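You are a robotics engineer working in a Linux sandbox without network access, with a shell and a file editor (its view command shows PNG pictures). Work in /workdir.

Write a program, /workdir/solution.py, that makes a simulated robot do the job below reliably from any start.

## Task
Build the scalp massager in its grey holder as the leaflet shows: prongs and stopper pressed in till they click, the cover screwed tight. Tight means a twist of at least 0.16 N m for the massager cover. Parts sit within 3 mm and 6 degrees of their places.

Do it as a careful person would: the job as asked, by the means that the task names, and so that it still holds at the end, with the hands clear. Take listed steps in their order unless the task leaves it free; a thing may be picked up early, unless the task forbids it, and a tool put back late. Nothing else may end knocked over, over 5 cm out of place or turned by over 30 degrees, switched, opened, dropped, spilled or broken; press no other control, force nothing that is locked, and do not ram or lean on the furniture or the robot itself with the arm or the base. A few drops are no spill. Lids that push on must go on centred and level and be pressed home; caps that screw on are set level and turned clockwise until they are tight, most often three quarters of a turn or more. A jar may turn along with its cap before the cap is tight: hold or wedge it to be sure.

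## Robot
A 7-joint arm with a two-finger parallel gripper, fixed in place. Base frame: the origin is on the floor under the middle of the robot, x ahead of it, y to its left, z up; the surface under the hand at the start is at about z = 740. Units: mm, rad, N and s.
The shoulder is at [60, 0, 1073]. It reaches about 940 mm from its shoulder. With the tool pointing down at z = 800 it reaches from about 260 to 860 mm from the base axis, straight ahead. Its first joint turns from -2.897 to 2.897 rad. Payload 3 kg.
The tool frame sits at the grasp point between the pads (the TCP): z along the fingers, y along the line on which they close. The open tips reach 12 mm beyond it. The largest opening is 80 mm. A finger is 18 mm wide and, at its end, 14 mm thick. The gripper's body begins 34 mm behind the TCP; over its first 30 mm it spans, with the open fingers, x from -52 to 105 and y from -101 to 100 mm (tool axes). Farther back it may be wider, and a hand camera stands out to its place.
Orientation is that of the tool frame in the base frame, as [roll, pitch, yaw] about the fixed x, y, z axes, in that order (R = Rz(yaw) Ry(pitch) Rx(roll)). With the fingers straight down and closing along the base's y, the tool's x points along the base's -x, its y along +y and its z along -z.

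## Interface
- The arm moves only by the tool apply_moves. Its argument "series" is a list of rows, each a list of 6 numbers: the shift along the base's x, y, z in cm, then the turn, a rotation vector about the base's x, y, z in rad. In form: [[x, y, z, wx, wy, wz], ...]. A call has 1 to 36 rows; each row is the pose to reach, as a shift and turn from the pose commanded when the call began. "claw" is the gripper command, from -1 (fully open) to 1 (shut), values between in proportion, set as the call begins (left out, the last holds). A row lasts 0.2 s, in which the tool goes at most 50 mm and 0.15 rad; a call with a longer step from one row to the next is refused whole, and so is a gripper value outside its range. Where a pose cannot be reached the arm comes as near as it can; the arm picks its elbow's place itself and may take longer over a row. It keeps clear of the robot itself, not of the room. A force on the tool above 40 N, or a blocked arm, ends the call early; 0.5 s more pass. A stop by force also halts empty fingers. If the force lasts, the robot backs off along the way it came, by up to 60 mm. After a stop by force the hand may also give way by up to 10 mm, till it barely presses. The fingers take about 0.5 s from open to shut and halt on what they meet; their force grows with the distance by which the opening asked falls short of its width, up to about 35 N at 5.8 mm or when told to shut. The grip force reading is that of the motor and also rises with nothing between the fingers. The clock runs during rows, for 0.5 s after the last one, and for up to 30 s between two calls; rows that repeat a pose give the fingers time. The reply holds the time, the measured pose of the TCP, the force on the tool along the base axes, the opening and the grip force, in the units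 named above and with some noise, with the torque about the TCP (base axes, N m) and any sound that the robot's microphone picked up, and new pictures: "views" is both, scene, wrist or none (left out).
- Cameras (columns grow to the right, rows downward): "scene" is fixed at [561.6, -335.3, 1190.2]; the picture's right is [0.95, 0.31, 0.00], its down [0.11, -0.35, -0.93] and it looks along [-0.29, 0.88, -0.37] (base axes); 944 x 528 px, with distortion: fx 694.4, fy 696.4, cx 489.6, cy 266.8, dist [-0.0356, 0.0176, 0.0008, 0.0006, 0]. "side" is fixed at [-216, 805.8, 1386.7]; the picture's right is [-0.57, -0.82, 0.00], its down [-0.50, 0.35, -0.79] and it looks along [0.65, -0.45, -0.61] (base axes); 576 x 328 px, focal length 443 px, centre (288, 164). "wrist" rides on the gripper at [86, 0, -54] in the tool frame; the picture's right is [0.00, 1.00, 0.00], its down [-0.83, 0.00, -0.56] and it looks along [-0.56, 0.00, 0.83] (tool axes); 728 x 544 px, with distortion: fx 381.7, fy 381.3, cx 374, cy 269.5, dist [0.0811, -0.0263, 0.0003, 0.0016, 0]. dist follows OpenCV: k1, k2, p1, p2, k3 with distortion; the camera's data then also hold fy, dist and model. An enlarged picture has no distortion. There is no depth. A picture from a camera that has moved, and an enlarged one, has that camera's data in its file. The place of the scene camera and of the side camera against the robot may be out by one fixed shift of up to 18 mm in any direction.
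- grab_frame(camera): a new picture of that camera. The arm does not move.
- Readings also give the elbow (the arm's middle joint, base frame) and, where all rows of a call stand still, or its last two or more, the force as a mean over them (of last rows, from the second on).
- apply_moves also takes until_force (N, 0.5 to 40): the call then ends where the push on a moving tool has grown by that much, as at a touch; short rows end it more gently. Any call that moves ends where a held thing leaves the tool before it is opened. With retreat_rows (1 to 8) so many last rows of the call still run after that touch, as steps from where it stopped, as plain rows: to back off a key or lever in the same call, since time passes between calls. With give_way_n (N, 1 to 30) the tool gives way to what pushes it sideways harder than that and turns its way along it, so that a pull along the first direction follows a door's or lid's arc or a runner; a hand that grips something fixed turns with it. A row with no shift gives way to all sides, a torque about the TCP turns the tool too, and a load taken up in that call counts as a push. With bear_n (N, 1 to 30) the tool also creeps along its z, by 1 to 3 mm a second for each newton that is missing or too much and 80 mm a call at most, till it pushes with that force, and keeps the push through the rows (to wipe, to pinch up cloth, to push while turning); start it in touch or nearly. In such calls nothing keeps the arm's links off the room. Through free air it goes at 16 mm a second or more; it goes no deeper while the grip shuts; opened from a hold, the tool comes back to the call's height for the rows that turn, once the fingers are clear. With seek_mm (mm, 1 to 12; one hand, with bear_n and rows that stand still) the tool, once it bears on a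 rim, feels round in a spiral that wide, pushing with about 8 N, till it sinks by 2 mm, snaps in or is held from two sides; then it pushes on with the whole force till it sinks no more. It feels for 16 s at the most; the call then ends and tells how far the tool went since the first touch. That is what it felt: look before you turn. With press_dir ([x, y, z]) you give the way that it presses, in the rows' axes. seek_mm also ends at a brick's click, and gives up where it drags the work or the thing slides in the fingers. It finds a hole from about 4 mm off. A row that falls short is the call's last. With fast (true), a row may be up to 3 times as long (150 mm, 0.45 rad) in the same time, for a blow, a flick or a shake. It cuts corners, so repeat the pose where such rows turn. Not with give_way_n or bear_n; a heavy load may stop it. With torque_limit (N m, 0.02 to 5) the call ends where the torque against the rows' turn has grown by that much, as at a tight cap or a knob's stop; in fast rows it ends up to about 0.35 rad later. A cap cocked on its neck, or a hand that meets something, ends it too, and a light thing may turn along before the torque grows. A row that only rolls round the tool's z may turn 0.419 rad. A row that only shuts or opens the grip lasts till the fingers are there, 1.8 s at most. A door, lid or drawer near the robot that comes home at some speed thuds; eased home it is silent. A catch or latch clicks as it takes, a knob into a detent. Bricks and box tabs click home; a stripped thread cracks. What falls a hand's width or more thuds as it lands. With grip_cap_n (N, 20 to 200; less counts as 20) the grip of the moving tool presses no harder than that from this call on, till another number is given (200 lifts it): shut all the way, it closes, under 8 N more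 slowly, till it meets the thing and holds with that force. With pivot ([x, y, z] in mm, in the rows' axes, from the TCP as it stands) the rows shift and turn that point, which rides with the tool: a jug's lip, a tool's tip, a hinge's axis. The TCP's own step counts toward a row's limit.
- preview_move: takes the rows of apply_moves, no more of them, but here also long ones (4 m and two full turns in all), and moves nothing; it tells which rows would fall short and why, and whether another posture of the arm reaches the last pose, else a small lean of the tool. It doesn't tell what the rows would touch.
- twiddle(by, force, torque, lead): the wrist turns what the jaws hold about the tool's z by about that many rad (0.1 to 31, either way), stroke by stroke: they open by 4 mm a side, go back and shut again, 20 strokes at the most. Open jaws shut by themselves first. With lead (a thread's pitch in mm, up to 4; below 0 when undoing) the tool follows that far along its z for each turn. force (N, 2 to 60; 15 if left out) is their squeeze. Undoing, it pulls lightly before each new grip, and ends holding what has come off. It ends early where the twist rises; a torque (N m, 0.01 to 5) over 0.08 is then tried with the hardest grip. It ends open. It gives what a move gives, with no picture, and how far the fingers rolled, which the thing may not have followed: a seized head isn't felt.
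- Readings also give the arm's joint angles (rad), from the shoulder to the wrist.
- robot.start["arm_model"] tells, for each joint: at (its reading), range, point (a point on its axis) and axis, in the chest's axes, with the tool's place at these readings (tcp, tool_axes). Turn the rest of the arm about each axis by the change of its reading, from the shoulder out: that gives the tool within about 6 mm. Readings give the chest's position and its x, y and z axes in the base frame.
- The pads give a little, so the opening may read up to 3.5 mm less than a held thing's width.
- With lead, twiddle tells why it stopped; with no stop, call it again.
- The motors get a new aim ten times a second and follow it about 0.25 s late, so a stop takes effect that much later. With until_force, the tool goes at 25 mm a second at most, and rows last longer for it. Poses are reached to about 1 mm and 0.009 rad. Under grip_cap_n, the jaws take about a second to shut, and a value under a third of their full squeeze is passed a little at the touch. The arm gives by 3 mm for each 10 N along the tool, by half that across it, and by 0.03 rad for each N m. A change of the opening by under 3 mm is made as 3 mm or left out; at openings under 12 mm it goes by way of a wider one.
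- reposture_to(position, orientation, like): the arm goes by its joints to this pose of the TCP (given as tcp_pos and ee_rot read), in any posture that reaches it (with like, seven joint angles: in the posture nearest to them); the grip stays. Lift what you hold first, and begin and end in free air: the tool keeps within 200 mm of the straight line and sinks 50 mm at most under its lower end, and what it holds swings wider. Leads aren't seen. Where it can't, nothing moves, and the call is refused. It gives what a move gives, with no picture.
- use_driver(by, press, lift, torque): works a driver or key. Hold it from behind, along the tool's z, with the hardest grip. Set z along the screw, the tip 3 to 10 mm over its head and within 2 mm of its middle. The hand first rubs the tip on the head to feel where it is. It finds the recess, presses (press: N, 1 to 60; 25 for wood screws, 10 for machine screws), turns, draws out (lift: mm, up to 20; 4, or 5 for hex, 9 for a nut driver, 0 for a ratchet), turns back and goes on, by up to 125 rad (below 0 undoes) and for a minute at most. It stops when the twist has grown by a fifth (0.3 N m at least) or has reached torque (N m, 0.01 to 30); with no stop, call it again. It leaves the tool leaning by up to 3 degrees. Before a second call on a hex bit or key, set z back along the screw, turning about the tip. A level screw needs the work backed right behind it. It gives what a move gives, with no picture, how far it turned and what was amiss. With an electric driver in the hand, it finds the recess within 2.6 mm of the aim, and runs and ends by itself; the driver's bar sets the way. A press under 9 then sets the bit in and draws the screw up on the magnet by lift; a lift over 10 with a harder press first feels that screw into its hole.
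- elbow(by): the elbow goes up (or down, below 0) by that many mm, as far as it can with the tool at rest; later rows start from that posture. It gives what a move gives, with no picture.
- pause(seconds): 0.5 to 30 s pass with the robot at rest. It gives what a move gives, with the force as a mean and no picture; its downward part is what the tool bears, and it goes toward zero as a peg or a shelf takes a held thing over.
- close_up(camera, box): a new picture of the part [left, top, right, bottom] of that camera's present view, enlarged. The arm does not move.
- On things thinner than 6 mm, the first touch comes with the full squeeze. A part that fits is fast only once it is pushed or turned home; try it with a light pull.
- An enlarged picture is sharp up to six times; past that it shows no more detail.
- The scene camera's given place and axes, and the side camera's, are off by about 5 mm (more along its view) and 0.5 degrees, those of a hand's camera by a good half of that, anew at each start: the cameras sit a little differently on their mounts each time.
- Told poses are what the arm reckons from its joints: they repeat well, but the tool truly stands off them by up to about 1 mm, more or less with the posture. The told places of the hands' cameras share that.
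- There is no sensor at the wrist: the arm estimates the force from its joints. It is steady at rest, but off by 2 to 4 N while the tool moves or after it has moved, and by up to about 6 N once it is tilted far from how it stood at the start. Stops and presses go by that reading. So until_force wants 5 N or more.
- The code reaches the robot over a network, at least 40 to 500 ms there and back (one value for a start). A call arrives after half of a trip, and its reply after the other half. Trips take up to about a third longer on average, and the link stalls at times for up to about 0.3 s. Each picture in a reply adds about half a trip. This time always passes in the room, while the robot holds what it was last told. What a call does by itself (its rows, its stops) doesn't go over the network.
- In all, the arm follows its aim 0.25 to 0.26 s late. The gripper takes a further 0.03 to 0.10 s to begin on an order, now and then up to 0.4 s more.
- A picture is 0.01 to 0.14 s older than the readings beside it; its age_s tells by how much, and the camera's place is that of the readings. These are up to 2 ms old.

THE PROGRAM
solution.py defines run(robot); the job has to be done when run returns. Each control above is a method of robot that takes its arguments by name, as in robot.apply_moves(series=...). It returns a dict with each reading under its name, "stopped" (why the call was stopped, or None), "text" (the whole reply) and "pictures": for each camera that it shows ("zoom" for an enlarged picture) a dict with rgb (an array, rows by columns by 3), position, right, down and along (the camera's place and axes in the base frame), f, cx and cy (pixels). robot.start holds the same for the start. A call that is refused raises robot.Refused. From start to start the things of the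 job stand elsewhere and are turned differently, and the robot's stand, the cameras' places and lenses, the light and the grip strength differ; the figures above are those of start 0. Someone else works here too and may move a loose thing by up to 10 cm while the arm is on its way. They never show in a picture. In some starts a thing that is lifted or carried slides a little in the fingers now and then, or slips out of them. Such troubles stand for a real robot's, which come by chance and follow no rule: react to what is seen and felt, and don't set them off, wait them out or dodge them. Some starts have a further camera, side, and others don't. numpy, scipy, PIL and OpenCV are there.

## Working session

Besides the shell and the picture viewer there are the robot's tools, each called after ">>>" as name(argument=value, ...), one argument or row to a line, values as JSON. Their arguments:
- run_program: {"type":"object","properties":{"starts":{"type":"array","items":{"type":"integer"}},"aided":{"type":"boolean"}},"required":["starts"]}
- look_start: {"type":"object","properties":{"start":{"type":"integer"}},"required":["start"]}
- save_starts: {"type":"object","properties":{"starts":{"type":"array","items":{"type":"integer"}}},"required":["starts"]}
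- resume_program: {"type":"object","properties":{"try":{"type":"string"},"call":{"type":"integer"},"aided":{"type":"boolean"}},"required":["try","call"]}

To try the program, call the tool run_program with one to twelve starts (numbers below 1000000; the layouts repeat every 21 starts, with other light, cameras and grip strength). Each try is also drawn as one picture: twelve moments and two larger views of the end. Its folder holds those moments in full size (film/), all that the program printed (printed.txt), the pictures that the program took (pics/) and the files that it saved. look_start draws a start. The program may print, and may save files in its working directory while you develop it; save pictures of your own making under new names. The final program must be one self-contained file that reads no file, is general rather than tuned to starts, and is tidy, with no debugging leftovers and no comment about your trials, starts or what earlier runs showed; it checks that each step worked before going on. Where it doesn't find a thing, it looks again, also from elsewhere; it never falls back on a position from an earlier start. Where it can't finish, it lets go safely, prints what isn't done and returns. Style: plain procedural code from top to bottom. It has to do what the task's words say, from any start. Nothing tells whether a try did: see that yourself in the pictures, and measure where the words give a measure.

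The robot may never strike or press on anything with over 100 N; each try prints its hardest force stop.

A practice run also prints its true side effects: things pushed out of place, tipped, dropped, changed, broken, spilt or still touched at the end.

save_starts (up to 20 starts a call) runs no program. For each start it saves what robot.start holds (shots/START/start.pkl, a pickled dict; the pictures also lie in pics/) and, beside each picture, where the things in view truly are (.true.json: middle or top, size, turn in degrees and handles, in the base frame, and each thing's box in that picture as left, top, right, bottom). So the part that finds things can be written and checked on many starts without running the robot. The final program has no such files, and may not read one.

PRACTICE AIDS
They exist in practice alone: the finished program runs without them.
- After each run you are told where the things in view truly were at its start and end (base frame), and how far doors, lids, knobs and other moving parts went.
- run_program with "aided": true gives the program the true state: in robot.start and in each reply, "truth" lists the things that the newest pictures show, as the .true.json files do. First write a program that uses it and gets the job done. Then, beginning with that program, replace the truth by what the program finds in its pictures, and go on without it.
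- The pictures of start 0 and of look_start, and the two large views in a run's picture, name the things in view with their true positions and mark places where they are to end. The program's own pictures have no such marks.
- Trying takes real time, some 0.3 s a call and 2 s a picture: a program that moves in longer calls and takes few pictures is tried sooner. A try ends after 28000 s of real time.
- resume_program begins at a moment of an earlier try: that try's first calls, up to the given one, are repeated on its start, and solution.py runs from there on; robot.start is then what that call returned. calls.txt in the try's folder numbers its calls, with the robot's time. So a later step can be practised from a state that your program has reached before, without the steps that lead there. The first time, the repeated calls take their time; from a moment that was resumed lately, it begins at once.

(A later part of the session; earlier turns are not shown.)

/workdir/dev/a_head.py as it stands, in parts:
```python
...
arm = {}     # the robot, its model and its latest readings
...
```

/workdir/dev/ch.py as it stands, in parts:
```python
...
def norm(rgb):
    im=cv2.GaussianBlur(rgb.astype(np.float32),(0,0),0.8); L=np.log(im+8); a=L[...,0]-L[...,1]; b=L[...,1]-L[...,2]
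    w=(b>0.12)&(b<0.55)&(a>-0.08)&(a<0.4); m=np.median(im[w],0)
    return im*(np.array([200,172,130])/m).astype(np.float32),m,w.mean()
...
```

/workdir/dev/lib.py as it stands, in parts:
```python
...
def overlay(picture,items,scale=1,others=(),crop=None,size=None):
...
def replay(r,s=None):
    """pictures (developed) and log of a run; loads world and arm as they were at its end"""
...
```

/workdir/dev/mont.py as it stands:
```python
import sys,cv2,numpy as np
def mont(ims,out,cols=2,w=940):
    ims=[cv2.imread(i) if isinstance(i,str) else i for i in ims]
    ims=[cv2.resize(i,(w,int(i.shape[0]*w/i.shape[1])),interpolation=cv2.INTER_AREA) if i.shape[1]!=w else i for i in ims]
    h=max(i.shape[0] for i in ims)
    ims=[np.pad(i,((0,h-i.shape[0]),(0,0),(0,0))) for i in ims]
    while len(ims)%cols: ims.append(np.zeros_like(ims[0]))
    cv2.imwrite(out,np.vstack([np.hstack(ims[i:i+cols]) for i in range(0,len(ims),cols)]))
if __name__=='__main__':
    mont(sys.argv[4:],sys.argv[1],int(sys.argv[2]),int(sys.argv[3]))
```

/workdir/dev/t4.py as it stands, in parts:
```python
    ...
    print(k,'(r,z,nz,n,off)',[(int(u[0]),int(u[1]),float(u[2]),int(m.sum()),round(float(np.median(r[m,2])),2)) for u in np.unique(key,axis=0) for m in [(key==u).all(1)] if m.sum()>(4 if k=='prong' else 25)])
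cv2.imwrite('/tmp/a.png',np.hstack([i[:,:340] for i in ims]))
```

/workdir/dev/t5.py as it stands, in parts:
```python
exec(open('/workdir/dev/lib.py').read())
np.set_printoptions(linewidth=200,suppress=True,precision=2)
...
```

```bash
cd /workdir && cat dev/j_handling.py
```

```text
# ---------------------------------------------------------------- taking and putting down

# A part that stops higher than this above its seat has caught on something.
CAUGHT = {'plate': 2.5, 'prong': 3.0, 'tank': 4.0, 'cover': 3.0, 'stopper': 4.0}


def grip_is(width):
    return -3.5 < arm['opening'] - width < 3.0


def look_closely(part, plan):
    """Bring the hand to where a plan begins, and correct the place of the part by a picture from there."""
    kind = part['kind']
    set_opening(plan['opening'])
    build_roofs()
    travel(plan['joints'])
    picture = look()
    guesses = [part['place']]
    if kind == 'prong':
        guesses.append(flat(*middle_of(part), 180) @ pose(-middle_of(part)) @ part['place'])
    place, quality = max((fit_resting(kind, guess, [picture], known(but=part), 6) for guess in guesses), key=second)
    dbg('  hover', kind, show(part['place']), '->', show(place), round(quality, 2))  # DEV
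    if quality < CONVINCING[kind]:
        forget(part)
        raise Trouble(f'the {kind} is no longer where it was')
    part['place'] = place
    if drop_vanished(picture):
        raise Trouble(f'something near the {kind} has moved')
    return picture


def line_up(part, plan):
    """The planned route to a part, corrected by a close look."""
    before = part['place']
    look_closely(part, plan)
    distance, angle = apart(part['place'], before)
    route = [part['place'] @ inv(before) @ tool for tool in plan['route']]
    build_roofs(but=[part])
    if distance > 10 or angle > 0.3 or hand_room(waypoints(route, 6), plan['opening']).min() == 0:
        raise Trouble(f"the way to the {part['kind']} is not as planned")
    return route


def reach_down(over, tool, to_ground=False):
    """Go down to a pose beside or round a part, or a little farther till the fingers are on the ground."""
    settle(over, within=2)
    settle(raised(tool, 26), 8)
    left = feel_down(tool, 7, 2.5 * to_ground)
    dbg('  reached, left', round(left, 1), 'off', np.round(apply(inv(tool), arm['tool'][:3, 3]), 1))  # DEV
    if left > 2.5:
        arm['failed'].append(tool)
        raise Trouble('the fingers met something on their way down')


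def take(part, plan, route=None):
    """Grasp a part, see how it sits in the hand, and lift it."""
    kind = part['kind']
    *_, over, tool = route or line_up(part, plan)
    reach_down(over, tool, plan['family'] == 'lengthwise')
    set_opening(0)
    dbg('  grip', arm['opening'])  # DEV
    forget(part)
    if not grip_is(plan['width']):
        arm['failed'].append(tool)
        set_opening(plan['opening'])
        glide(over, 8)
        raise Trouble(f'the {kind} is not between the fingers')
    place = tool @ plan['hold']
    if kind in KNOBS:
        place = arm['tool'] @ pose((0, -apply(inv(arm['tool']), place[:3, 3])[1], 0)) @ inv(arm['tool']) @ place
    else:
        place, quality = fit(kind, place, [look()], (1.5, 1.5, 0.1, 0, 0, 3), known(), 3)
        dbg('  held', show(tool @ plan['hold']), '->', show(place), round(quality, 2))  # DEV
    arm['load'] = {'kind': kind, 'hold': inv(arm['tool']) @ place, 'width': arm['opening']}
    glide(over, 8)
    check_grip()


def holding():
    return arm['load'] is not None and arm['opening'] > arm['load']['width'] - 6


def check_grip():
    if not holding():
        raise Trouble(f"the {arm['load']['kind']} has slipped out of the fingers")


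def check_hold(picture):
    """See whether the part in the hand has slid, and allow for that."""
    check_grip()
    load = arm['load']
    place = arm['tool'] @ load['hold']
    if load['kind'] in KNOBS:
        return
    if load['kind'] == 'prong':
        frame, spread = flat(*place[:3, 3], bearing(arm['tool'][:3, 0])), (0, 1, 2, 2, 0, 0)
    else:
        frame, spread = arm['tool'] @ pose((0, 0, 6)), (1.5, 0.3, 1.5, 0.5, 4, 0.5)
    place, quality = fit(load['kind'], place, [picture], spread, (), 5, frame)
    dbg('  in hand', show(arm['tool'] @ load['hold']), '->', show(place), round(quality, 2))  # DEV
    load['hold'] = inv(arm['tool']) @ place


def held():
    return {'kind': arm['load']['kind'], 'place': arm['tool'] @ arm['load']['hold'], 'set': False}


def let_go(opening):
    """Open the hand and lift it off. Gives the part that it held."""
    part = held()
    set_opening(opening)
    arm['load'] = None
    world['things'].append(part)
    glide(raised(arm['tool'], HOVER), 10)
    return part


def park():
    """Put the part in the hand down on a free place."""
    load = arm['load']
    build_roofs()
    plan = plan_parking(load['kind'], load['hold'], load['width'], arm['tool'][:3, 3])
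    if plan is None:
        raise Trouble(f"there is no free place for the {load['kind']}")
    travel(plan['joints'], load)
    check_grip()
    tool = plan['route'][-1]
    left = feel_down(tool, 6, 2)
    dbg('  parked', show(plan['place']), 'left', round(left, 1))  # DEV
    if left > 6:
        raise Trouble('the place that seemed free is not')
    part = let_go(plan['opening'])
    part['place'] = flat(*(part['place'] - plan['place'])[:2, 3], 0) @ plan['place']


def recover():
    """After a step that went wrong, get the hand clear and empty."""
    stay(2)
    rise(min(arm['tool'][2, 3] + HOVER, 930))
    if holding():
        park()
    arm['load'] = None


def shove(prong, plan):
    _, over, start, end = line_up(prong, plan)
    reach_down(over, start, plan['by tip'])
    way = (end - start)[:3, 3]
    forget(prong)
    arm['failed'].append(end)
    glide(pose(way + 0.8 * UP * plan['by tip']) @ arm['tool'], 3, until_force=8)
    glide(pose(2 * UP - 3 * unit(way)) @ arm['tool'])
    glide(raised(arm['tool'], HOVER), 10)


def cheapest(parts, planner):
    """The best plan that a planner has for any of these parts: price, part and plan."""
    plans = [(price(plan), part, plan) for part, plan in zip(parts, map(planner, parts)) if plan]
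    return min(plans, key=lambda found: found[0], default=(np.inf, None, None))


def plan_loosening(parts):
    """The easiest way to get one of these parts into the open, by lifting or pushing it: price, part and plan."""
    lift = cheapest(parts, plan_grasp)
    if lift[0] <= 9:
        return lift
    push = cheapest([part for part in parts if part['kind'] == 'prong'], plan_shove)
    return push if push[0] < lift[0] + 2 else lift


def hinders(thing, parts, cost):
    """Whether one of the parts would be clearly easier to get at than for this cost if the thing were gone."""
    if not any(0 < np.linalg.norm(middle_of(thing) - middle_of(part)) < 160 for part in parts):
        return False
    things = known()
    forget(thing)
    eased = plan_loosening(parts)[0] < cost - 4
    world['things'] = things
    return eased


def loosen(parts):
    """Get one of these parts into the open, or else make room round them. Tells whether anything could be done."""
    cost, part, plan = plan_loosening(parts)
    if cost > 16:
        aside = cheapest([thing for thing in loose('tank', 'cover', 'plate') if hinders(thing, parts, cost)], plan_grasp)
        cost, part, plan = aside if aside[1] else (cost, part, plan)
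    if plan is None:
        return False
    if 'by tip' in plan:
        dbg('shove', show(part['place']), plan['by tip'], plan['grade'], round(cost, 1), (plan['route'][-1] - plan['route'][-2])[:3, 3].round(), '=>', show(plan['outcome']))  # DEV
        shove(part, plan)
    else:
        dbg('move aside', part['kind'], show(part['place']), plan['family'], plan['grade'], plan['opening'], round(cost, 1))  # DEV
        take(part, plan)
        park()
    return True


def fetch(kind, seat):
    """Take a loose part of this kind in such a way that it can go to its seat."""
    for _ in range(8):
        review()
        _, part, plan = cheapest(loose(kind), lambda each: plan_grasp(each, seat))
        if plan:
            dbg('fetch', kind, show(part['place']), plan['family'], plan['grade'], plan['opening'])  # DEV
            return take(part, plan)
        if not loosen(loose(kind)):
            break
    raise Trouble(f'the {kind} cannot be taken where it lies')


def plan_into_bore(prong):
    """The fingers fit into the holder's bore only in its very middle, and barely open."""
    middle = apply(built('holder')['place'], (0, 0, 6.5))
    tools = [reaching(middle, bearing(prong['place'][:3, 2]) + yaw) for yaw in (0, 180)]
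    build_roofs(but=[prong, built('holder')])
    plan = choose([{'route': [viewpoint(tool, 75), raised(tool, 75), tool], 'opening': 16, 'cost': 0} for tool in tools])
    if plan is None:
        raise Trouble('the hand cannot get into the holder')
    return plan


def roll_to_middle(prong, tool):
    """Roll a prong in the bore toward its middle under the shut fingertips; it goes half as far as they do."""
    along, aside, _ = apply(inv(tool), prong['place'][:3, 3])
    x = along - np.clip(along, -6, 6)
    limit = np.sqrt(34.5 ** 2 - (abs(x) + 9.5) ** 2) - 22
    start = np.clip(1.6 * aside, -limit, limit)
    stroke = min(2.4 * abs(aside), limit + abs(start), 2 * (13 + abs(start) - abs(aside)))
    top = raised(tool @ pose((x, start, 0)), 12.6)
    set_opening(0)
    reach_down(raised(top, 55), top, True)
    glide(raised(arm['tool'] @ pose((0, -np.sign(aside) * stroke, 0)), -1.2), 2, until_force=12)
    glide(raised(arm['tool'], 55), 8)
    prong['place'] = pose(-np.sign(aside) * stroke / 2 * tool[:3, 1]) @ prong['place']


def fish_out(prong):
    """Take a prong out of the holder's bore."""
    holder = built('holder')
    for _ in range(10):
        plan = plan_into_bore(prong)
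        picture = look_closely(prong, plan)
        refit(holder, picture, spread=(1, 1, 0, 0, 0, 0))
        plan = plan_into_bore(prong)
        tool = plan['route'][-1]
        _, aside, along = apply(inv(prong['place']), tool[:3, 3])
        width = 14.2 if along > -9.5 else 9.6
        dbg('  bore', round(aside, 1), round(along, 1))  # DEV
        if abs(aside) + width / 2 < 8.5:
            hold = inv(tool) @ pose(aside * prong['place'][:3, 1]) @ prong['place']
            take(prong, {**plan, 'hold': hold, 'width': 11.2, 'family': 'bore'}, plan['route'])
            return park()
        roll_to_middle(prong, tool)
    raise Trouble('the prong in the holder cannot be got to its middle')


def carry_to(seat):
    """Carry the load to where the camera sees its seat. Gives the picture and the load's turn on the seat."""
    load = arm['load']
    build_roofs(but=known('tank') * (load['kind'] == 'cover'))
    plan = plan_delivery(load['kind'], load['hold'], seat)
    if plan is None:
        raise Trouble(f"the {load['kind']} cannot be brought to its place as it is held")
    build_roofs()
    travel(plan['joints'], load)
    picture = look()
    check_hold(picture)
    return picture, turn('z', plan['yaw'])


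def ring_of(radius, count=6):
    return [radius * heading(360 * k / count) for k in range(count)]


def lower_into(seat, asides, beyond=4.0):
    """Lower the load into its seat; where it catches, try again a little to the side."""
    kind = arm['load']['kind']
    above, peek = LEAD_IN[kind]
    tool = seat @ inv(arm['load']['hold'])
    settle(raised(tool, peek), within=2)
    for aside in [np.zeros(3)] + asides:
        aim = pose(aside) @ tool
        settle(raised(aim, above), 10)
        left = feel_down(aim, 6, beyond)
        dbg('  lowered', kind, np.round(aside, 1), 'left', round(left, 1))  # DEV
        check_grip()
        if left < CAUGHT[kind]:
            return
        glide(raised(arm['tool'], above - left), 8)
    raise Trouble(f'the {kind} does not go into its place')
```

```bash
cd /workdir && cat dev/k_job.py dev/z_log.py dev/z_res.py dev/lib.py dev/tr.sh dev/mk.sh dev/ed.py
```

```text
# ---------------------------------------------------------------- the steps of the leaflet

TANK_SEAT = 5.0       # heights above the plate's underside: the tank's foot,
COVER_START = 11.5    # the cover's rim where the thread begins,
COVER_SEAT = 5.0      # and where it is tight
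TWIST = 0.25          # N m; tight is 0.16 or more


def built(kind):
    """The part of this kind that was built in last."""
    return [thing for thing in known(kind) if thing['set']][-1]


def refit(thing, picture, look_for=None, spread=(1.5, 1.5, 0.3, 0, 0, 1)):
    """Correct the place of a thing by a close picture. Tells whether the picture shows it."""
    others = known(but=thing) + ([held()] if holding() else [])
    if look_for == 'heads':
        others = [other for other in others if other['kind'] != 'prong']
    place, quality = fit(look_for or thing['kind'], thing['place'], [picture], spread, others, 4)
    dbg('  refit', look_for or thing['kind'], show(thing['place']), '->', show(place), round(quality, 2))  # DEV
    if quality > 0.35:
        thing['place'] = place
    return quality > 0.35


def confirm(part, seat, picture, look_for=None):
    """Count a part as built in if a picture shows it in its seat."""
    part['set'] = False
    if not refit(part, picture, look_for, (2, 2, 2, 2, 2, 2)):
        forget(part)
        raise Trouble(f"the {part['kind']} is not where it was put")
    if np.linalg.norm((part['place'] - seat)[:3, 3]) > 3 or lean(part['place']) > 3:
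        raise Trouble(f"the {part['kind']} does not sit in its place")
    part['place'], part['set'] = flat(*part['place'][:3, 3], bearing(part['place'][:3, 0])), True


def hover_over(point, opening):
    """Bring the upright hand to where it can go straight down to a point, and take a picture."""
    options = [{'route': [raised(tool, HOVER), tool], 'opening': opening, 'cost': 0}
               for tool in (hand_down(point, yaw) for yaw in range(0, 360, 15))]
    build_roofs()
    plan = choose(options)
    if plan is None:
        raise Trouble('the hand cannot get over the holder')
    set_opening(opening)
    travel(plan['joints'])
    return look()


def clear_holder():
    """Prongs that lie close to the holder would be harder to get at once the plate is in."""
    for _ in range(8):
        review()
        if not loosen(prongs_by_holder(30, 85)):
            return


def prongs_by_holder(least, most):
    return [prong for prong in loose('prong') if least <= np.linalg.norm((middle_of(prong) - world['middle'])[:2]) < most]


def place_plate():
    review()
    for prong in prongs_by_holder(0, 30):
        fish_out(prong)
    seat = raised(built('holder')['place'], SEAT)
    fetch('plate', seat)
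    _, spin = carry_to(seat)
    lower_into(seat @ spin, ring_of(1.8))
    plate = let_go(RELEASE['plate'])
    confirm(plate, seat, hover_over(apply(seat, (0, 0, 35)), 30))


def place_prong(hole):
    plate = built('plate')
    entered = pose((*hole, FLOOR + PRONG_LENGTH - 9))
    fetch('prong', plate['place'] @ entered)
    picture, spin = carry_to(plate['place'] @ entered)
    refit(plate, picture)
    along = heading(bearing(arm['tool'][:3, 0]))
    lower_into(plate['place'] @ entered @ spin, [step * along for step in (3, -3, 6, -6)], 0)
    prong = let_go(RELEASE['prong'])
    prong['place'], prong['clicks'] = plate['place'] @ pose((*hole, FLOOR)), arm['clicks']
    picture = hover_over(apply(prong['place'], (0, 0, 33)), 0)
    refit(plate, picture)
    confirm(prong, plate['place'] @ pose((*hole, FLOOR)), picture, 'head')


def press_home(kind):
    """Press on the part with the shut fingers, harder each time, till it clicks."""
    part = built(kind)
    top = apply(part['place'], (0, 0, SHAPES[kind][0]['profile'][-1, 0] + 12.3))
    if np.linalg.norm(arm['tool'][:3, 3] - top) > HOVER + 8 or arm['opening'] > 2:
        hover_over(top + 4 * UP, 0)
    tool = pose(top, arm['tool'][:3, :3])
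    for force in (22, 28, 33):
        if arm['clicks'] == part['clicks']:
            settle(raised(tool, 7), 12)
            glide(raised(tool, -18), 1, until_force=force)
            dbg('  pressed', force, 'left', round(arm['tool'][2, 3] - tool[2, 3], 1))  # DEV
    glide(raised(tool, HOVER), 12)
    if arm['clicks'] == part['clicks']:
        raise Trouble(f'the {kind} does not click')


def place_tank():
    plate = built('plate')
    fetch('tank', raised(plate['place'], TANK_SEAT))
    picture, spin = carry_to(raised(plate['place'], TANK_SEAT))
    refit(plate, picture, 'heads')
    seat = raised(plate['place'], TANK_SEAT)
    lower_into(seat @ spin, ring_of(1.6))
    tank = let_go(RELEASE['tank'])
    confirm(tank, seat, hover_over(apply(seat, (0, 0, 90)), 34))


def place_cover():
    plate, tank = built('plate'), built('tank')
    seat = raised(plate['place'], COVER_START)
    fetch('cover', seat)
    picture, spin = carry_to(seat)
    refit(tank, picture)
    seat[:2, 3] = (tank['place'][:2, 3] + plate['place'][:2, 3]) / 2
    lower_into(seat @ spin, ring_of(1.5))
    cover = let_go(RELEASE['cover'])
    confirm(cover, seat, hover_over(apply(seat, (0, 0, 82)), RELEASE['cover']))


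def screw_cover():
    cover, plate = built('cover'), built('plate')
    if np.linalg.norm(arm['tool'][:3, 3] - apply(cover['place'], (0, 0, 82 + HOVER))) > 8:
        refit(cover, hover_over(apply(cover['place'], (0, 0, 82)), RELEASE['cover']), spread=(1.5, 1.5, 4, 0, 0, 0))
    tool = pose(apply(cover['place'], (0, 0, 64.5)), arm['tool'][:3, :3])
    settle(raised(tool, 25))
    if feel_down(tool, 8) > 2.5:
        raise Trouble('the fingers do not get round the knob of the cover')
    for _ in range(5):
        reason = note(arm['robot'].twiddle(by=6.3, force=30, torque=TWIST, lead=3))['stopped']
        dbg('  twiddle', reason, arm['tool'][:3, 3], arm['joints'][6])  # DEV
        if reason:
            break
    set_opening(RELEASE['cover'])
    glide(raised(arm['tool'], 60), 12)
    seat = raised(plate['place'], COVER_SEAT)
    refit(cover, look(), spread=(1.5, 1.5, 6, 0, 0, 0))
    if 'torque' not in (reason or '') or abs(cover['place'][2, 3] - seat[2, 3]) > 2.5:
        raise Trouble('the cover is not screwed home')


def place_stopper():
    tank = built('tank')
    fetch('stopper', raised(tank['place'], 73))
    picture, spin = carry_to(raised(tank['place'], 73))
    refit(tank, picture, 'tank mouth')
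    seat, clicks = raised(tank['place'], 73), arm['clicks']
    lower_into(seat @ spin, ring_of(1.2))
    stopper = let_go(RELEASE['stopper'])
    stopper['clicks'] = clicks
    confirm(stopper, seat, hover_over(apply(seat, (0, 0, 30)), 0))


def name_of(step):
    return step.__name__.replace('_', ' ')


def attempt(step, *arguments):
    """Do a step; where it goes wrong, empty the hand and try again."""
    for number in range(8):
        try:
            if number:
                recover()
            step(*arguments)
            return True
        except (Trouble, arm['robot'].Refused) as trouble:
            dbg('TROUBLE', step.__name__, trouble)  # DEV
            print(f'{name_of(step)}: {trouble}')
    return False


def withdraw():
    """Leave the hand empty and clear of everything."""
    if holding():
        glide(raised(arm['tool'], TABLE - arm['tool'][2, 3]), 4, until_force=6)
        let_go(arm['opening'] + 12)
    rise(1000)


def run(robot):
    arm.update(robot=robot, clicks=0, mount=np.eye(4), gain=1.0, load=None, refused=[], failed=[])
    world['things'] = []
    learn_arm(robot.start)
    note(robot.start)
    steps = [(place_plate,)]
    for hole in HOLES:
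        steps += [(place_prong, hole), (press_home, 'prong')]
    steps += [(place_tank,), (place_cover,), (screw_cover,), (place_stopper,), (press_home, 'stopper')]
    if attempt(survey):
        attempt(clear_holder)
        while steps and attempt(*steps[0]):
            steps.pop(0)
    if holding():
        attempt(park)
    attempt(withdraw)
    left = ', '.join(dict.fromkeys(name_of(step) for step, *_ in steps))
    print(f'Not done: {left}.' if steps else 'The massager is built.')


# ---- development only
import sys, pickle, time, traceback
DEBUG = False
LOG = []
CALLS = [0]
def show(p): return f'{np.round(p[:3,3],1).tolist()} lean {lean(p):.1f} yaw {bearing(p[:3,0]):.1f}'
def dbg(*a):
    with open('trace.txt', 'a') as f: print(f'[{CALLS[0]-1} p{len(LOG)-1}]', *a, file=f)
_note = note
def note(reply):
    CALLS[0] += 1
    r = _note(reply)
    if 'heard' in r['text']: dbg('   SOUND', [l for l in r['text'].splitlines() if 'heard' in l])
    if reply.get('stopped') and 'asked' not in reply['stopped']: dbg('   STOP', reply['stopped'][:70], np.round(reply['ft_force']), 'op', reply['opening'])
    arm['truth'] = reply.get('truth') or arm.get('truth')
    return r
_look = look
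def look():
    p = _look()
    LOG.append(dict(tool=arm['tool'], opening=arm['opening'], joints=arm['joints'], mount=arm['mount'].copy(), by=[f.name for f in traceback.extract_stack()[-4:-1]],
                    things=[dict(t) for t in world['things']], load=arm.get('load') and dict(arm['load']), truth=arm.get('truth'), call=CALLS[0]-1))
    return p
def save_log():
    pickle.dump(dict(log=LOG, world={k: v for k, v in world.items() if k != 'roofs'}, arm={k: v for k, v in arm.items() if k != 'robot'}), open('state.pkl', 'wb'))
_run = run
def run(robot):
    t = time.process_time()
    try: _run(robot)
    except Exception: dbg(traceback.format_exc()); print(traceback.format_exc()[-300:])
    finally: save_log()
    print('cpu', round(time.process_time() - t), len(LOG), 'pics', CALLS[0], 'calls', arm['clicks'], 'clicks')

def restore(robot, d, k):
    st = pickle.load(open(f'/workdir/runs/{d}/state.pkl', 'rb')); l = st['log'][k]
    arm.update(st['arm']); arm.update(robot=robot, load=l['load'], mount=l['mount'], refused=[], failed=[]); world.update(st['world']); world['things'] = l['things']
    note(robot.start); build_roofs()
import glob,pickle,sys,time,warnings
sys.path.insert(0,'/workdir/dev')
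from mont import mont
for f in sorted(glob.glob('/workdir/dev/[a-w]_*.py')): exec(compile(open(f).read(),f,'exec'))
arm['mount']=np.eye(4); DEBUG=False; arm['refused']=[]; arm['failed']=[]; dbg=print
def show(p): return f'{np.round(p[:3,3],1).tolist()} lean {lean(p):.1f} yaw {bearing(p[:3,0]):.1f}'
def views(n): return [v for v in pickle.load(open(sorted(glob.glob(f'/workdir/runs/*_start{n}/survey.pkl'))[-1],'rb'))['views'] if v]
def dev_pic(pic,tool,opening):
    arm['tool'],arm['opening']=tool,opening
    pic=dict(pic); pic.setdefault('fy',pic['f']); pic.setdefault('dist',[0.]*5)
    return develop(pic)
def logpics(r):
    return [dev_pic(l['pic'],pose(l['p'],l['R']),l['opening']) for l in pickle.load(open(glob.glob(f'/workdir/runs/{r:03d}_*')[0]+'/log.pkl','rb'))]
def overlay(picture,items,scale=1,others=(),crop=None,size=None):
    im=np.clip(picture['rgb'][...,::-1],0,255).astype(np.uint8); o=np.zeros(2)
    if crop is not None:
        k,p=items[0]; u=pixels(picture,apply(p,skin(k)[::7])); lo,hi=u.min(0),u.max(0); c=(lo+hi)/2; h=(hi-lo).max()/2*crop
        scale=(size or 480)/(2*h); o=c-h
    s=(size or 480,)*2 if crop is not None else (int(im.shape[1]*scale),int(im.shape[0]*scale))
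    im=cv2.warpAffine(im,np.array([[scale,0,-o[0]*scale],[0,scale,-o[1]*scale]]),s,flags=cv2.INTER_CUBIC)
    for k,p in items:
        P,out,off,sz=edges(k,p,picture,[t for t in others if t['place'] is not p],1.5)
        for u,d,z in zip((pixels(picture,P)-o)*scale,off,sz):
            cv2.circle(im,(int(u[0]*16),int(u[1]*16)),16,(0,0,255) if np.isnan(d) else (0,200,0) if abs(d)<.5+z else (255,0,0),-1,cv2.LINE_AA,4)
    return im
import json,os
from PIL import Image
def rundir(r,s=None): return sorted(glob.glob(f'/workdir/runs/{r:03d}_start{"*" if s is None else s}'))[0]
def replay(r,s=None):
    """pictures (developed) and log of a run; loads world and arm as they were at its end"""
    d=rundir(r,s); st=pickle.load(open(d+'/state.pkl','rb')); arm.update(st['arm']); world.clear(); world.update(st['world'])
    files=sorted(glob.glob(d+'/pics/*_wrist.png'),key=lambda f:int(os.path.basename(f).split('_')[0]))
    files=files[len(files)-len(st['log']):]; P=[]
    for f,l in zip(files,st['log']):
        j=json.load(open(f[:-4]+'.json')); j['rgb']=np.array(Image.open(f).convert('RGB')); p=dev_pic(j,l['tool'],l['opening']); p['file']=f; p['log']=l; P.append(p)
    return P
#!/bin/bash
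# tr.sh run start [from] [to]: compact trace
grep -v "try \|notch\|posture off" /workdir/runs/$(printf %03d $1)_start$2/trace.txt | awk -F'[][ ]' -v a=${3:-0} -v b=${4:-99999} '$2>=a && $2<=b' | sed -E 's/ lean / L/g; s/ yaw / Y/g; s/, /,/g; s/  +/ /g' | cut -c1-170
#!/bin/bash
cd /workdir; cat dev/[a-w]_*.py dev/z_log.py "$@" > solution.py; python3 -m py_compile solution.py
python3 dev/lint.py
def sub(p,*pairs):
    p='/workdir/dev/'+p; s=open(p).read()
    for a,b in zip(pairs[::2],pairs[1::2]):
        assert s.count(a)==1,(p,a,s.count(a))
        s=s.replace(a,b)
    open(p,'w').write(s)
```

```bash
cd /workdir && dev/tr.sh 30 8 | head -150; ls runs/030_start8 runs/030_start8/film
```

```text
[9 p2] mount [1.38,-1.75,-2.05,0.14,0.1,0.02] [0.0,0.0,0.0]
[27 p9] mount [1.85,-1.85,-2.28,0.11,0.06,-0.07] [-0.1,-0.0,0.1,0.1,0.0,-0.1]
[29 p10] shove [372.7,586.4,747.0] L83.1 Y-29.3 False 2 15.0 [-24. -8. 0.] => [360.9,584.6,747.0] L83.1 Y-47.9
[33 p11] hover prong [372.7,586.4,747.0] L83.1 Y-29.3 -> [372.9,586.9,747.0] L83.1 Y-29.6 1.0
[38 p11] reached,left -0.1 off [-0. 0.3 0.1]
[43 p12] move aside prong [358.0,586.3,747.0] L83.1 Y-63.1 (-1,-14) 2 25 8.8
[46 p13] hover prong [358.0,586.3,747.0] L83.1 Y-63.1 -> [358.4,586.1,747.0] L83.1 Y-63.4 1.0
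[52 p13] reached,left -0.2 off [ 0.2 -0.6 0.2]
[53 p13] grip 12.6
[54 p14] held [358.4,586.1,747.0] L83.1 Y-63.4 -> [359.6,585.9,747.0] L83.1 Y-62.4 0.73
[59 p14] parked [242.4,481.6,746.9] L83.0 Y-150.0 left -0.2
[67 p17] fetch plate [133.2,536.1,740.2] L0.0 Y4.4 (0,0) 5 28
[71 p18] hover plate [133.2,536.1,740.2] L0.0 Y4.4 -> [133.6,536.7,739.9] L0.0 Y4.5 0.89
[77 p18] reached,left 0.1 off [ 0.7 0.2 -0.1]
[78 p18] grip 11.3
[79 p19] held [133.6,536.7,739.9] L0.0 Y4.5 -> [134.3,537.0,740.1] L0.0 Y5.1 0.87
[84 p20] in hand [436.3,509.2,830.2] L0.1 Y0.4 -> [437.0,509.5,825.8] L3.7 Y0.3 0.8
[88 p20] lowered plate [0. 0. 0.] left -0.8
[93 p21] refit plate [380.5,510.8,783.6] L0.4 Y0.5 -> [381.2,509.7,785.9] L2.6 Y3.0 0.94
[95 p22] fetch prong [242.5,481.7,746.9] L83.0 Y-150.0 (1,38) 5 25
[100 p23] hover prong [242.5,481.7,746.9] L83.0 Y-150.0 -> [244.4,483.7,747.0] L83.1 Y-150.8 0.94
[105 p23] reached,left 0.1 off [-0. 0.6 -0.1]
[106 p23] grip 13.0
[107 p24] held [244.4,483.7,747.0] L83.1 Y-150.8 -> [244.5,483.4,747.0] L83.1 Y-150.5 0.81
[112 p25] in hand [397.9,484.4,871.9] L0.3 Y122.9 -> [398.2,484.6,872.6] L0.4 Y122.9 0.9
[112 p25] refit plate [381.2,509.7,785.9] L0.0 Y3.0 -> [378.5,512.6,786.4] L0.0 Y2.2 0.41
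[118 p25] lowered prong [0. 0. 0.] left -0.2
[124 p26] refit plate [378.5,512.6,786.4] L0.0 Y2.2 -> [380.8,511.0,785.9] L0.0 Y1.6 0.85
[124 p26] refit head [378.5,512.6,791.0] L0.0 Y2.2 -> [378.7,510.2,788.1] L1.2 Y2.3 1.0
[124 p26] TROUBLE place_prong the prong does not sit in its place
[128 p27] fetch prong [297.8,323.2,747.0] L83.1 Y-120.9 (1,38) 5 25
[135 p28] hover prong [297.8,323.2,747.0] L83.1 Y-120.9 -> [298.3,324.2,747.0] L83.1 Y-121.1 0.94
[141 p28] reached,left 0.0 off [-0.1 0.7 -0.1]
[142 p28] grip 13.0
[143 p29] held [298.3,324.2,747.0] L83.1 Y-121.1 -> [299.2,323.8,747.0] L83.1 Y-120.4 0.88
[148 p30] in hand [396.6,484.7,872.4] L0.1 Y121.7 -> [397.5,485.2,872.6] L1.0 Y121.7 0.74
[148 p30] refit plate [380.8,511.0,785.9] L0.0 Y1.6 -> [379.9,511.2,785.1] L0.0 Y1.3 0.57
[152 p30] TROUBLE place_prong the hand did not get to its place
[158 p30] parked [245.4,478.7,746.9] L83.0 Y-120.0 left 0.7
[163 p31] fetch prong [244.8,478.6,746.9] L83.0 Y-120.0 (1,38) 5 25
[167 p32] hover prong [244.8,478.6,746.9] L83.0 Y-120.0 -> [244.9,476.4,747.0] L83.1 Y-120.4 0.93
[173 p32] reached,left -0.2 off [-0.4 0.4 -0. ]
[174 p32] grip 13.0
[175 p33] held [244.9,476.4,747.0] L83.1 Y-120.4 -> [245.4,476.3,747.0] L83.1 Y-119.9 0.9
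[176 p33] TROUBLE place_prong the prong cannot be brought to its place as it is held
[181 p33] parked [239.4,466.7,746.9] L83.0 Y-120.0 left -0.4
[186 p34] fetch prong [239.6,466.0,746.9] L83.0 Y-120.0 (1,38) 5 25
[190 p35] hover prong [239.6,466.0,746.9] L83.0 Y-120.0 -> [239.3,466.1,747.0] L83.1 Y-120.1 0.92
[194 p35] reached,left 0.1 off [ 0.2 -0.2 0.1]
[195 p35] grip 13.0
[196 p36] held [239.3,466.1,747.0] L83.1 Y-120.1 -> [239.6,466.3,747.0] L83.1 Y-119.8 0.9
[202 p37] in hand [408.7,519.0,871.4] L0.2 Y-163.9 -> [408.6,519.6,872.8] L0.1 Y-163.9 0.89
[202 p37] refit plate [379.9,511.2,785.1] L0.0 Y1.3 -> [378.8,510.9,784.8] L0.0 Y1.2 0.89
[205 p37] SOUND ['heard: snap']
[206 p37] TROUBLE place_prong the hand did not get to its place
[213 p37] parked [242.4,481.6,746.9] L83.0 Y-150.0 left 0.4
[217 p38] move aside prong [242.1,480.9,746.9] L83.0 Y-150.0 (-1,0) 5 23 1.0
[222 p39] hover prong [242.1,480.9,746.9] L83.0 Y-150.0 -> [241.7,480.6,747.0] L83.1 Y-150.1 1.0
[226 p39] reached,left -0.3 off [0.1 0.2 0.3]
[227 p39] grip 9.7
[228 p40] held [241.7,480.6,747.0] L83.1 Y-150.1 -> [241.5,480.7,746.9] L83.1 Y-150.8 0.74
[231 p40] STOP stopped in row 8: the held thing left the tool; the commanded pose is [ 1. -2. 2.] op 0.0
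[231 p40] parked [222.4,467.6,746.9] L83.0 Y-150.0 left 9.4
[231 p40] TROUBLE place_prong the place that seemed free is not
[241 p43] move aside prong [232.9,473.5,747.0] L83.1 Y-145.5 (-1,0) 5 23 1.0
[245 p44] hover prong [232.9,473.5,747.0] L83.1 Y-145.5 -> [232.0,473.6,747.0] L83.1 Y-145.3 1.0
[251 p44] reached,left 0.0 off [-0. 0.3 -0. ]
[252 p44] grip 9.9
[253 p45] held [232.0,473.6,747.0] L83.1 Y-145.3 -> [231.0,473.0,746.9] L83.1 Y-146.1 0.73
[257 p45] parked [211.4,463.6,746.9] L83.0 Y180.0 left -0.3
[261 p46] move aside prong [211.3,463.3,746.9] L83.0 Y180.0 (-1,0) 5 23 1.0
[265 p47] hover prong [211.3,463.3,746.9] L83.0 Y180.0 -> [212.2,463.9,747.0] L83.1 Y-180.0 1.0
[271 p47] reached,left -0.5 off [-0.1 0.3 0.5]
[272 p47] grip 9.7
[273 p48] held [212.2,463.9,747.0] L83.1 Y-180.0 -> [210.5,464.2,747.0] L83.1 Y178.8 0.59
[277 p48] parked [189.4,463.6,746.9] L83.0 Y180.0 left -0.1
[281 p49] fetch prong [123.5,391.0,747.0] L83.1 Y65.8 (1,44) 3 25
[285 p50] hover prong [123.5,391.0,747.0] L83.1 Y65.8 -> [122.6,391.8,747.0] L83.1 Y66.6 1.0
[291 p50] reached,left -0.3 off [-0.3 -0.2 0.1]
[292 p50] grip 13.0
[293 p51] held [122.6,391.8,747.0] L83.1 Y66.6 -> [122.8,391.4,747.0] L83.1 Y66.4 0.82
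[298 p52] in hand [383.1,529.2,870.6] L0.1 Y-104.1 -> [383.6,529.1,870.8] L0.2 Y-104.1 0.84
[298 p52] refit plate [378.8,510.9,784.8] L0.0 Y1.2 -> [379.2,509.9,784.8] L0.0 Y1.3 0.78
[302 p52] TROUBLE place_prong the hand did not get to its place
[310 p52] parked [128.3,529.6,746.9] L83.0 Y30.0 left -0.2
[314 p53] move aside prong [190.0,464.1,746.9] L83.0 Y180.0 (-1,0) 5 23 1.0
[319 p54] hover prong [190.0,464.1,746.9] L83.0 Y180.0 -> [191.9,464.4,747.0] L83.1 Y-179.7 1.0
[325 p54] reached,left 0.2 off [ 0.3 -0.1 -0.2]
[326 p54] grip 9.9
[327 p55] held [191.9,464.4,747.0] L83.1 Y-179.7 -> [191.3,464.7,747.0] L83.1 Y179.0 0.62
[331 p55] parked [181.4,457.6,746.9] L83.0 Y-90.0 left -0.2
[336 p56] move aside prong [181.6,457.5,746.9] L83.0 Y-90.0 (-1,0) 5 23 1.0
[341 p57] hover prong [181.6,457.5,746.9] L83.0 Y-90.0 -> [182.7,458.3,747.0] L83.1 Y-89.0 1.0
[347 p57] reached,left -0.5 off [0.1 0. 0.5]
[348 p57] grip 9.7
[349 p58] held [182.7,458.3,747.0] L83.1 Y-89.0 -> [182.6,458.2,747.0] L83.1 Y-87.6 0.69
[353 p58] parked [185.4,455.6,746.9] L83.0 Y-90.0 left -0.2
[358 p59] move aside prong [185.5,456.0,746.9] L83.0 Y-90.0 (-1,0) 5 23 1.0
[363 p60] hover prong [185.5,456.0,746.9] L83.0 Y-90.0 -> [185.7,456.1,747.0] L83.1 Y-90.8 1.0
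[369 p60] reached,left -0.8 off [0.2 0.2 0.8]
[370 p60] grip 9.7
[371 p61] held [185.7,456.1,747.0] L83.1 Y-90.8 -> [186.2,455.9,747.0] L83.1 Y-90.2 0.85
[375 p61] parked [191.4,453.6,746.9] L83.0 Y-90.0 left 0.2
[380 p62] move aside prong [191.5,454.0,746.9] L83.0 Y-90.0 (-1,0) 5 23 1.0
[385 p63] hover prong [191.5,454.0,746.9] L83.0 Y-90.0 -> [191.4,454.2,747.0] L83.1 Y-90.1 1.0
[389 p63] reached,left 0.1 off [-0.3 0.6 -0.1]
[390 p63] grip 9.9
[391 p64] held [191.4,454.2,747.0] L83.1 Y-90.1 -> [191.1,454.1,746.9] L83.1 Y-90.6 0.8
[395 p64] parked [199.4,451.6,746.9] L83.0 Y-90.0 left -0.3
[400 p65] move aside prong [199.5,451.4,746.9] L83.0 Y-90.0 (-1,0) 5 23 1.0
[405 p66] hover prong [199.5,451.4,746.9] L83.0 Y-90.0 -> [199.7,451.8,747.0] L83.1 Y-89.5 1.0
[411 p66] reached,left -0.4 off [0.4 0.3 0.4]
[412 p66] grip 9.7
[413 p67] held [199.7,451.8,747.0] L83.1 Y-89.5 -> [200.3,451.0,746.9] L83.1 Y-87.8 0.82
[417 p67] parked [205.4,449.6,746.9] L83.0 Y-90.0 left 0.0
[422 p68] move aside prong [205.3,449.7,746.9] L83.0 Y-90.0 (-1,0) 5 23 1.0
[427 p69] hover prong [205.3,449.7,746.9] L83.0 Y-90.0 -> [204.5,450.7,747.0] L83.1 Y-91.0 1.0
[433 p69] reached,left 0.2 off [-0.2 0.1 -0.2]
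[434 p69] grip 9.9
[435 p70] held [204.5,450.7,747.0] L83.1 Y-91.0 -> [204.5,450.3,746.9] L83.1 Y-91.3 0.74
[439 p70] parked [211.4,447.6,746.9] L83.0 Y-90.0 left -0.2
[444 p71] move aside prong [211.6,447.5,746.9] L83.0 Y-90.0 (-1,0) 5 23 1.0
[449 p72] hover prong [211.6,447.5,746.9] L83.0 Y-90.0 -> [211.4,448.0,747.0] L83.1 Y-90.3 1.0
[455 p72] reached,left 0.1 off [ 0.1 0.5 -0.1]
[456 p72] grip 9.9
[457 p73] held [211.4,448.0,747.0] L83.1 Y-90.3 -> [211.4,447.5,746.9] L83.1 Y-90.2 0.79
[461 p73] parked [217.4,445.6,746.9] L83.0 Y-90.0 left -0.2
[466 p74] move aside prong [218.0,445.6,746.9] L83.0 Y-90.0 (-1,0) 5 23 1.0
[471 p75] hover prong [218.0,445.6,746.9] L83.0 Y-90.0 -> [217.8,446.3,747.0] L83.1 Y-89.8 1.0
[477 p75] reached,left 0.0 off [ 0.1 -0.1 -0. ]
[478 p75] grip 9.9
[479 p76] held [217.8,446.3,747.0] L83.1 Y-89.8 -> [218.1,446.1,746.9] L83.1 Y-88.7 0.77
[483 p76] parked [223.4,443.6,746.9] L83.0 Y-90.0 left -0.4
[485 p76] TROUBLE place_prong the prong cannot be taken where it lies
[490 p77] move aside prong [223.4,443.8,746.9] L83.0 Y-90.0 (-1,0) 5 23 1.0
[495 p78] hover prong [223.4,443.8,746.9] L83.0 Y-90.0 -> [223.4,444.4,747.0] L83.1 Y-90.3 1.0
[501 p78] reached,left 0.0 off [-0.1 -0.1 -0. ]
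[502 p78] grip 9.7
[503 p79] held [223.4,444.4,747.0] L83.1 Y-90.3 -> [223.3,444.0,746.9] L83.1 Y-89.9 0.73
[507 p79] parked [233.4,439.6,746.9] L83.0 Y-90.0 left -0.2
[512 p80] move aside prong [233.9,439.7,746.9] L83.0 Y-90.0 (-1,0) 5 23 1.0
[517 p81] hover prong [233.9,439.7,746.9] L83.0 Y-90.0 -> [234.6,440.4,747.0] L83.1 Y-90.0 1.0
[521 p81] reached,left 0.5 off [ 1.1 -0.8 -0.5]
[522 p81] grip 9.9
[523 p82] held [234.6,440.4,747.0] L83.1 Y-90.0 -> [235.8,441.5,747.0] L83.1 Y-90.6 0.83
[527 p82] parked [236.4,439.6,746.9] L83.0 Y-150.0 left -0.2
[533 p83] move aside prong [236.2,439.5,746.9] L83.0 Y-150.0 (-1,0) 5 23 1.0
[539 p84] hover prong [236.2,439.5,746.9] L83.0 Y-150.0 -> [236.3,439.9,747.0] L83.1 Y-150.1 1.0
[545 p84] reached,left 0.1 off [-0.1 0.1 -0.1]
[546 p84] grip 9.9
runs/030_start8:
calls.txt
film
film.png
pics
printed.txt
solution.py
state.pkl
trace.txt

runs/030_start8/film:
00_0s.png
01_45s.png
02_99s.png
03_142s.png
04_201s.png
05_281s.png
06_434s.png
07_597s.png
08_778s.png
09_908s.png
10_1064s.png
11_1191s.png
```

```bash
cd /workdir && cat > /tmp/v.py <<'E'
exec(open('/workdir/dev/lib.py').read())
P=replay(30,8)
ims=[]
for k in (20,21,25,26):
    p=P[k]; h=[t for t in p['log']['things'] if t['kind']=='holder'][0]
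    arm['mount']=p['log']['mount']
    ims.append(overlay(p,[('holder',h['place'])],crop=1.15,size=520))
    print(k,p['file'])
cv2.imwrite('/tmp/a.png',np.vstack([np.hstack(ims[:2]),np.hstack(ims[2:])]))
E
python3 /tmp/v.py; sed -n 84,94p runs/030_start8/calls.txt | cut -c1-250
```

```text
20 /workdir/runs/030_start8/pics/105_wrist.png
21 /workdir/runs/030_start8/pics/115_wrist.png
25 /workdir/runs/030_start8/pics/137_wrist.png
26 /workdir/runs/030_start8/pics/150_wrist.png
84 168.9 s apply_moves
85 170.4 s apply_moves
86 171.9 s apply_moves
87 173.0 s apply_moves
88 175.2 s apply_moves
89 176.5 s apply_moves
90 178.2 s apply_moves
91 180.2 s apply_moves
92 181.3 s reposture_to
93 182.2 s apply_moves
94 184.4 s reposture_to
```

View /tmp/a.png

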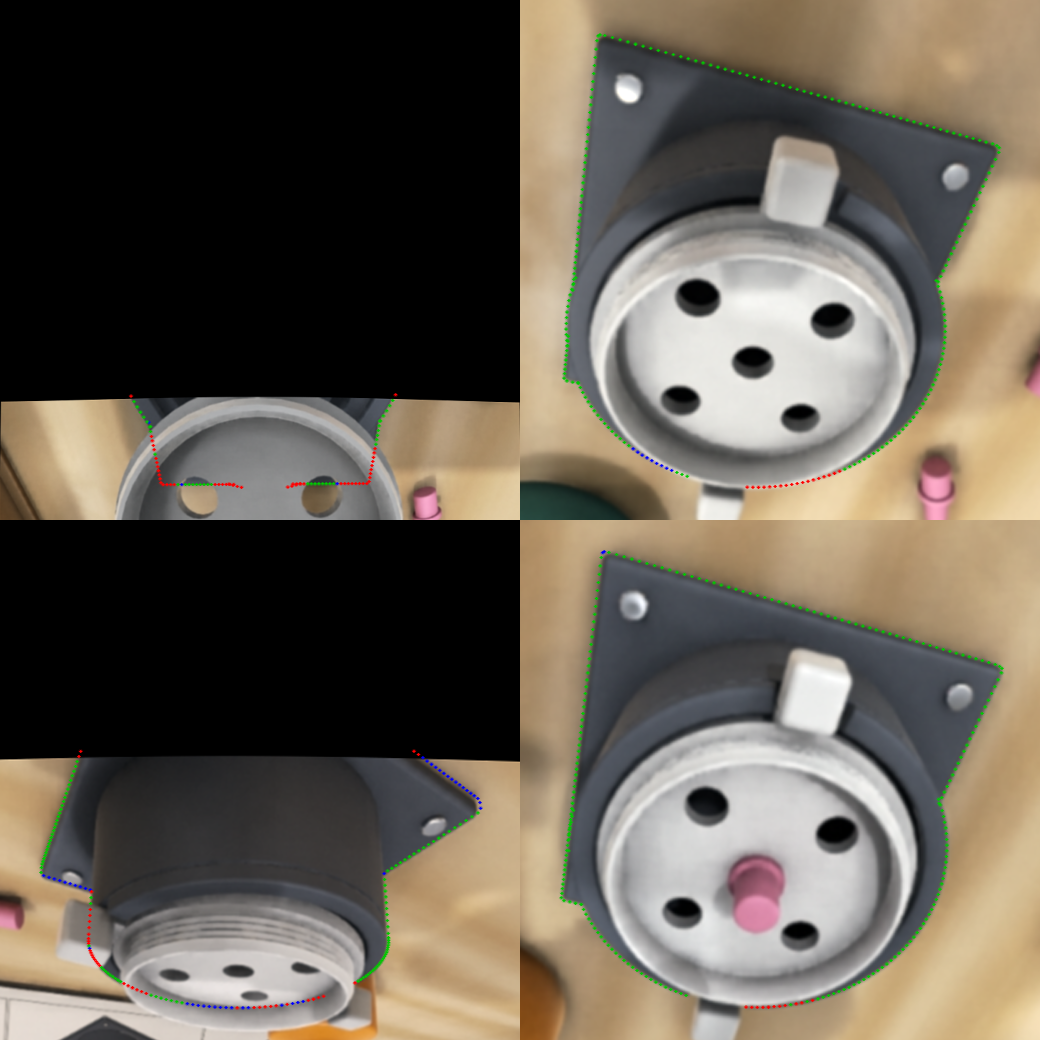

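```bash
cd /workdir && for d in runs/02[1-9]_* runs/030_*; do [ -f $d/trace.txt ] && grep -H -B1 -A0 "left the tool\|slipped\|SOUND.*thud" $d/trace.txt | sed -E 's#runs/##; s#/trace.txt##; s/ lean / L/g; s/ yaw / Y/g; s/, /,/g; s/  +/ /g' | grep -v "^--" | cut -c1-150; done | head -80
```

```text
025_start3-[337 p54] grip 21.8 left 0.3 off [ 0.2 0. -0.1]
025_start3:[339 p54] STOP the held thing left the tool; the commanded pose is now the measured o [-0. 2. 0.] op 0.0
025_start3:[339 p54] TROUBLE place_tank the arm was stopped on its way: the held thing left the tool
025_start3-[353 p56] grip 21.5 left -0.3 off [-0.1 0.2 0.6]
025_start3:[354 p56] STOP stopped in row 5: the held thing left the tool; the commanded pose is [ 1. 2. -0.] op 0.0
025_start3:[354 p56] TROUBLE place_tank the tank has slipped out of the fingers
025_start8-[164 p31] held [246.0,439.6,747.0] L83.1 Y-179.5 -> [246.4,439.5,747.0] L83.1 Y-179.3 0.83
025_start8:[167 p31] STOP the held thing left the tool; the commanded pose is now the measured o [ 0. -1. 1.] op 0.0
025_start8:[167 p31] TROUBLE place_prong the arm was stopped on its way: the held thing left the tool
030_start17-[41 p14] held [375.7,437.9,739.6] L0.0 Y54.2 -> [375.5,437.8,739.6] L0.0 Y53.5 0.94
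030_start17:[43 p14] STOP the held thing left the tool; the commanded pose is now the measured o [-1. -1. 2.] op 0.0
030_start17:[43 p14] TROUBLE place_plate the arm was stopped on its way: the held thing left the tool
030_start17-[71 p22] held [472.1,522.9,739.7] L0.0 Y82.0 -> [472.4,523.1,739.5] L0.0 Y82.7 0.89
030_start17:[72 p22] STOP stopped in row 6: the held thing left the tool; the commanded pose is [-1. -0. 0.] op 0.0
030_start17:[72 p22] TROUBLE place_plate the plate has slipped out of the fingers
030_start17-[350 p63] held [372.2,506.9,747.0] L83.1 Y-150.0 -> [372.7,506.6,747.0] L83.1 Y-149.8 0.9
030_start17:[353 p63] SOUND ['heard: thud']
030_start17:[353 p63] STOP the held thing left the tool; the commanded pose is now the measured o [-1. 2. 1.] op 0.0
030_start17:[353 p63] TROUBLE place_prong the arm was stopped on its way: the held thing left the tool
030_start17-[504 p87] grip 43.2
030_start17:[507 p87] SOUND ['heard: thud']
030_start17:[507 p87] STOP the held thing left the tool; the commanded pose is now the measured o [ 2. 0. -2.] op 0.0
030_start17:[507 p87] TROUBLE place_cover the arm was stopped on its way: the held thing left the tool
030_start6-[391 p70] grip 21.8
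030_start6:[394 p70] STOP the held thing left the tool; the commanded pose is now the measured o [-0. -0. 0.] op 0.0
030_start6:[394 p70] TROUBLE place_tank the arm was stopped on its way: the held thing left the tool
030_start8-[228 p40] held [241.7,480.6,747.0] L83.1 Y-150.1 -> [241.5,480.7,746.9] L83.1 Y-150.8 0.74
030_start8:[231 p40] STOP stopped in row 8: the held thing left the tool; the commanded pose is [ 1. -2. 2.] op 0.0
```

```bash
cd /workdir && for d in runs/02[1-9]_* runs/030_*; do [ -f $d/trace.txt ] && grep -H "in hand" $d/trace.txt | python3 -c "
import sys,re,numpy as np
for l in sys.stdin:
    n=re.findall(r'\[([-\d., ]+)\] lean ([\d.]+)',l); q=l.split()[-1]
    a,b=[np.array(eval(x[0])) for x in n]
    d=b-a
    if np.linalg.norm(d)>2.2 or float(q)<0.7: print(l.split('/')[1],l.split(':')[1].split(']')[0],d.round(1),n[0][1],n[1][1],q)
"; done; grep -c "in hand" runs/02[1-9]_*/trace.txt runs/030_*/trace.txt | tr '\n' ' ' | sed 's#runs/##g; s#/trace.txt##g'
```

```text
021_start7 [437 p59 [-0.7  0.4  0.1] 0.2 5.0 0.52
021_start7 [500 p63 [-2.7  1.4  1.9] 0.2 4.7 0.47
021_start7 [566 p67 [-3.  -0.3  0.8] 0.1 3.7 0.53
021_start7 [619 p72 [0.  0.2 0.2] 0.1 1.3 0.58
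021_start7 [661 p78 [ 1.5 -1.5  3.1] 0.2 6.6 0.47
021_start7 [728 p82 [ 0.2 -0.3 -2.1] 0.3 6.6 0.33
030_start0 [118 p27 [-0.2 -0.2  6.5] 0.1 0.5 0.63
030_start12 [125 p27 [-0.2 -0.2  8. ] 0.1 3.2 0.58
030_start17 [96 p27 [ 0.1  1.1 -4.4] 0.1 4.3 0.83
030_start6 [71 p24 [-0.2  0.7 -3.6] 0.3 3.3 0.84
030_start8 [84 p20 [ 0.7  0.3 -4.4] 0.1 3.7 0.8
021_start2:1 021_start7:12 021_start8:1 022_start8:1 023_start8:0 024_start0:0 025_start10:6 025_start11:6 025_start2:6 025_start3:6 025_start4:0 025_start8:4 026_start8:0 027_start8:0 028_start8:0 029_start0:0 029_start1:0 029_start12:0 029_start17:1 029_start6:1 029_start8:0 030_start0:6 030_start1:6 030_start12:4 030_start17:6 030_start6:6 030_start8:5 
```

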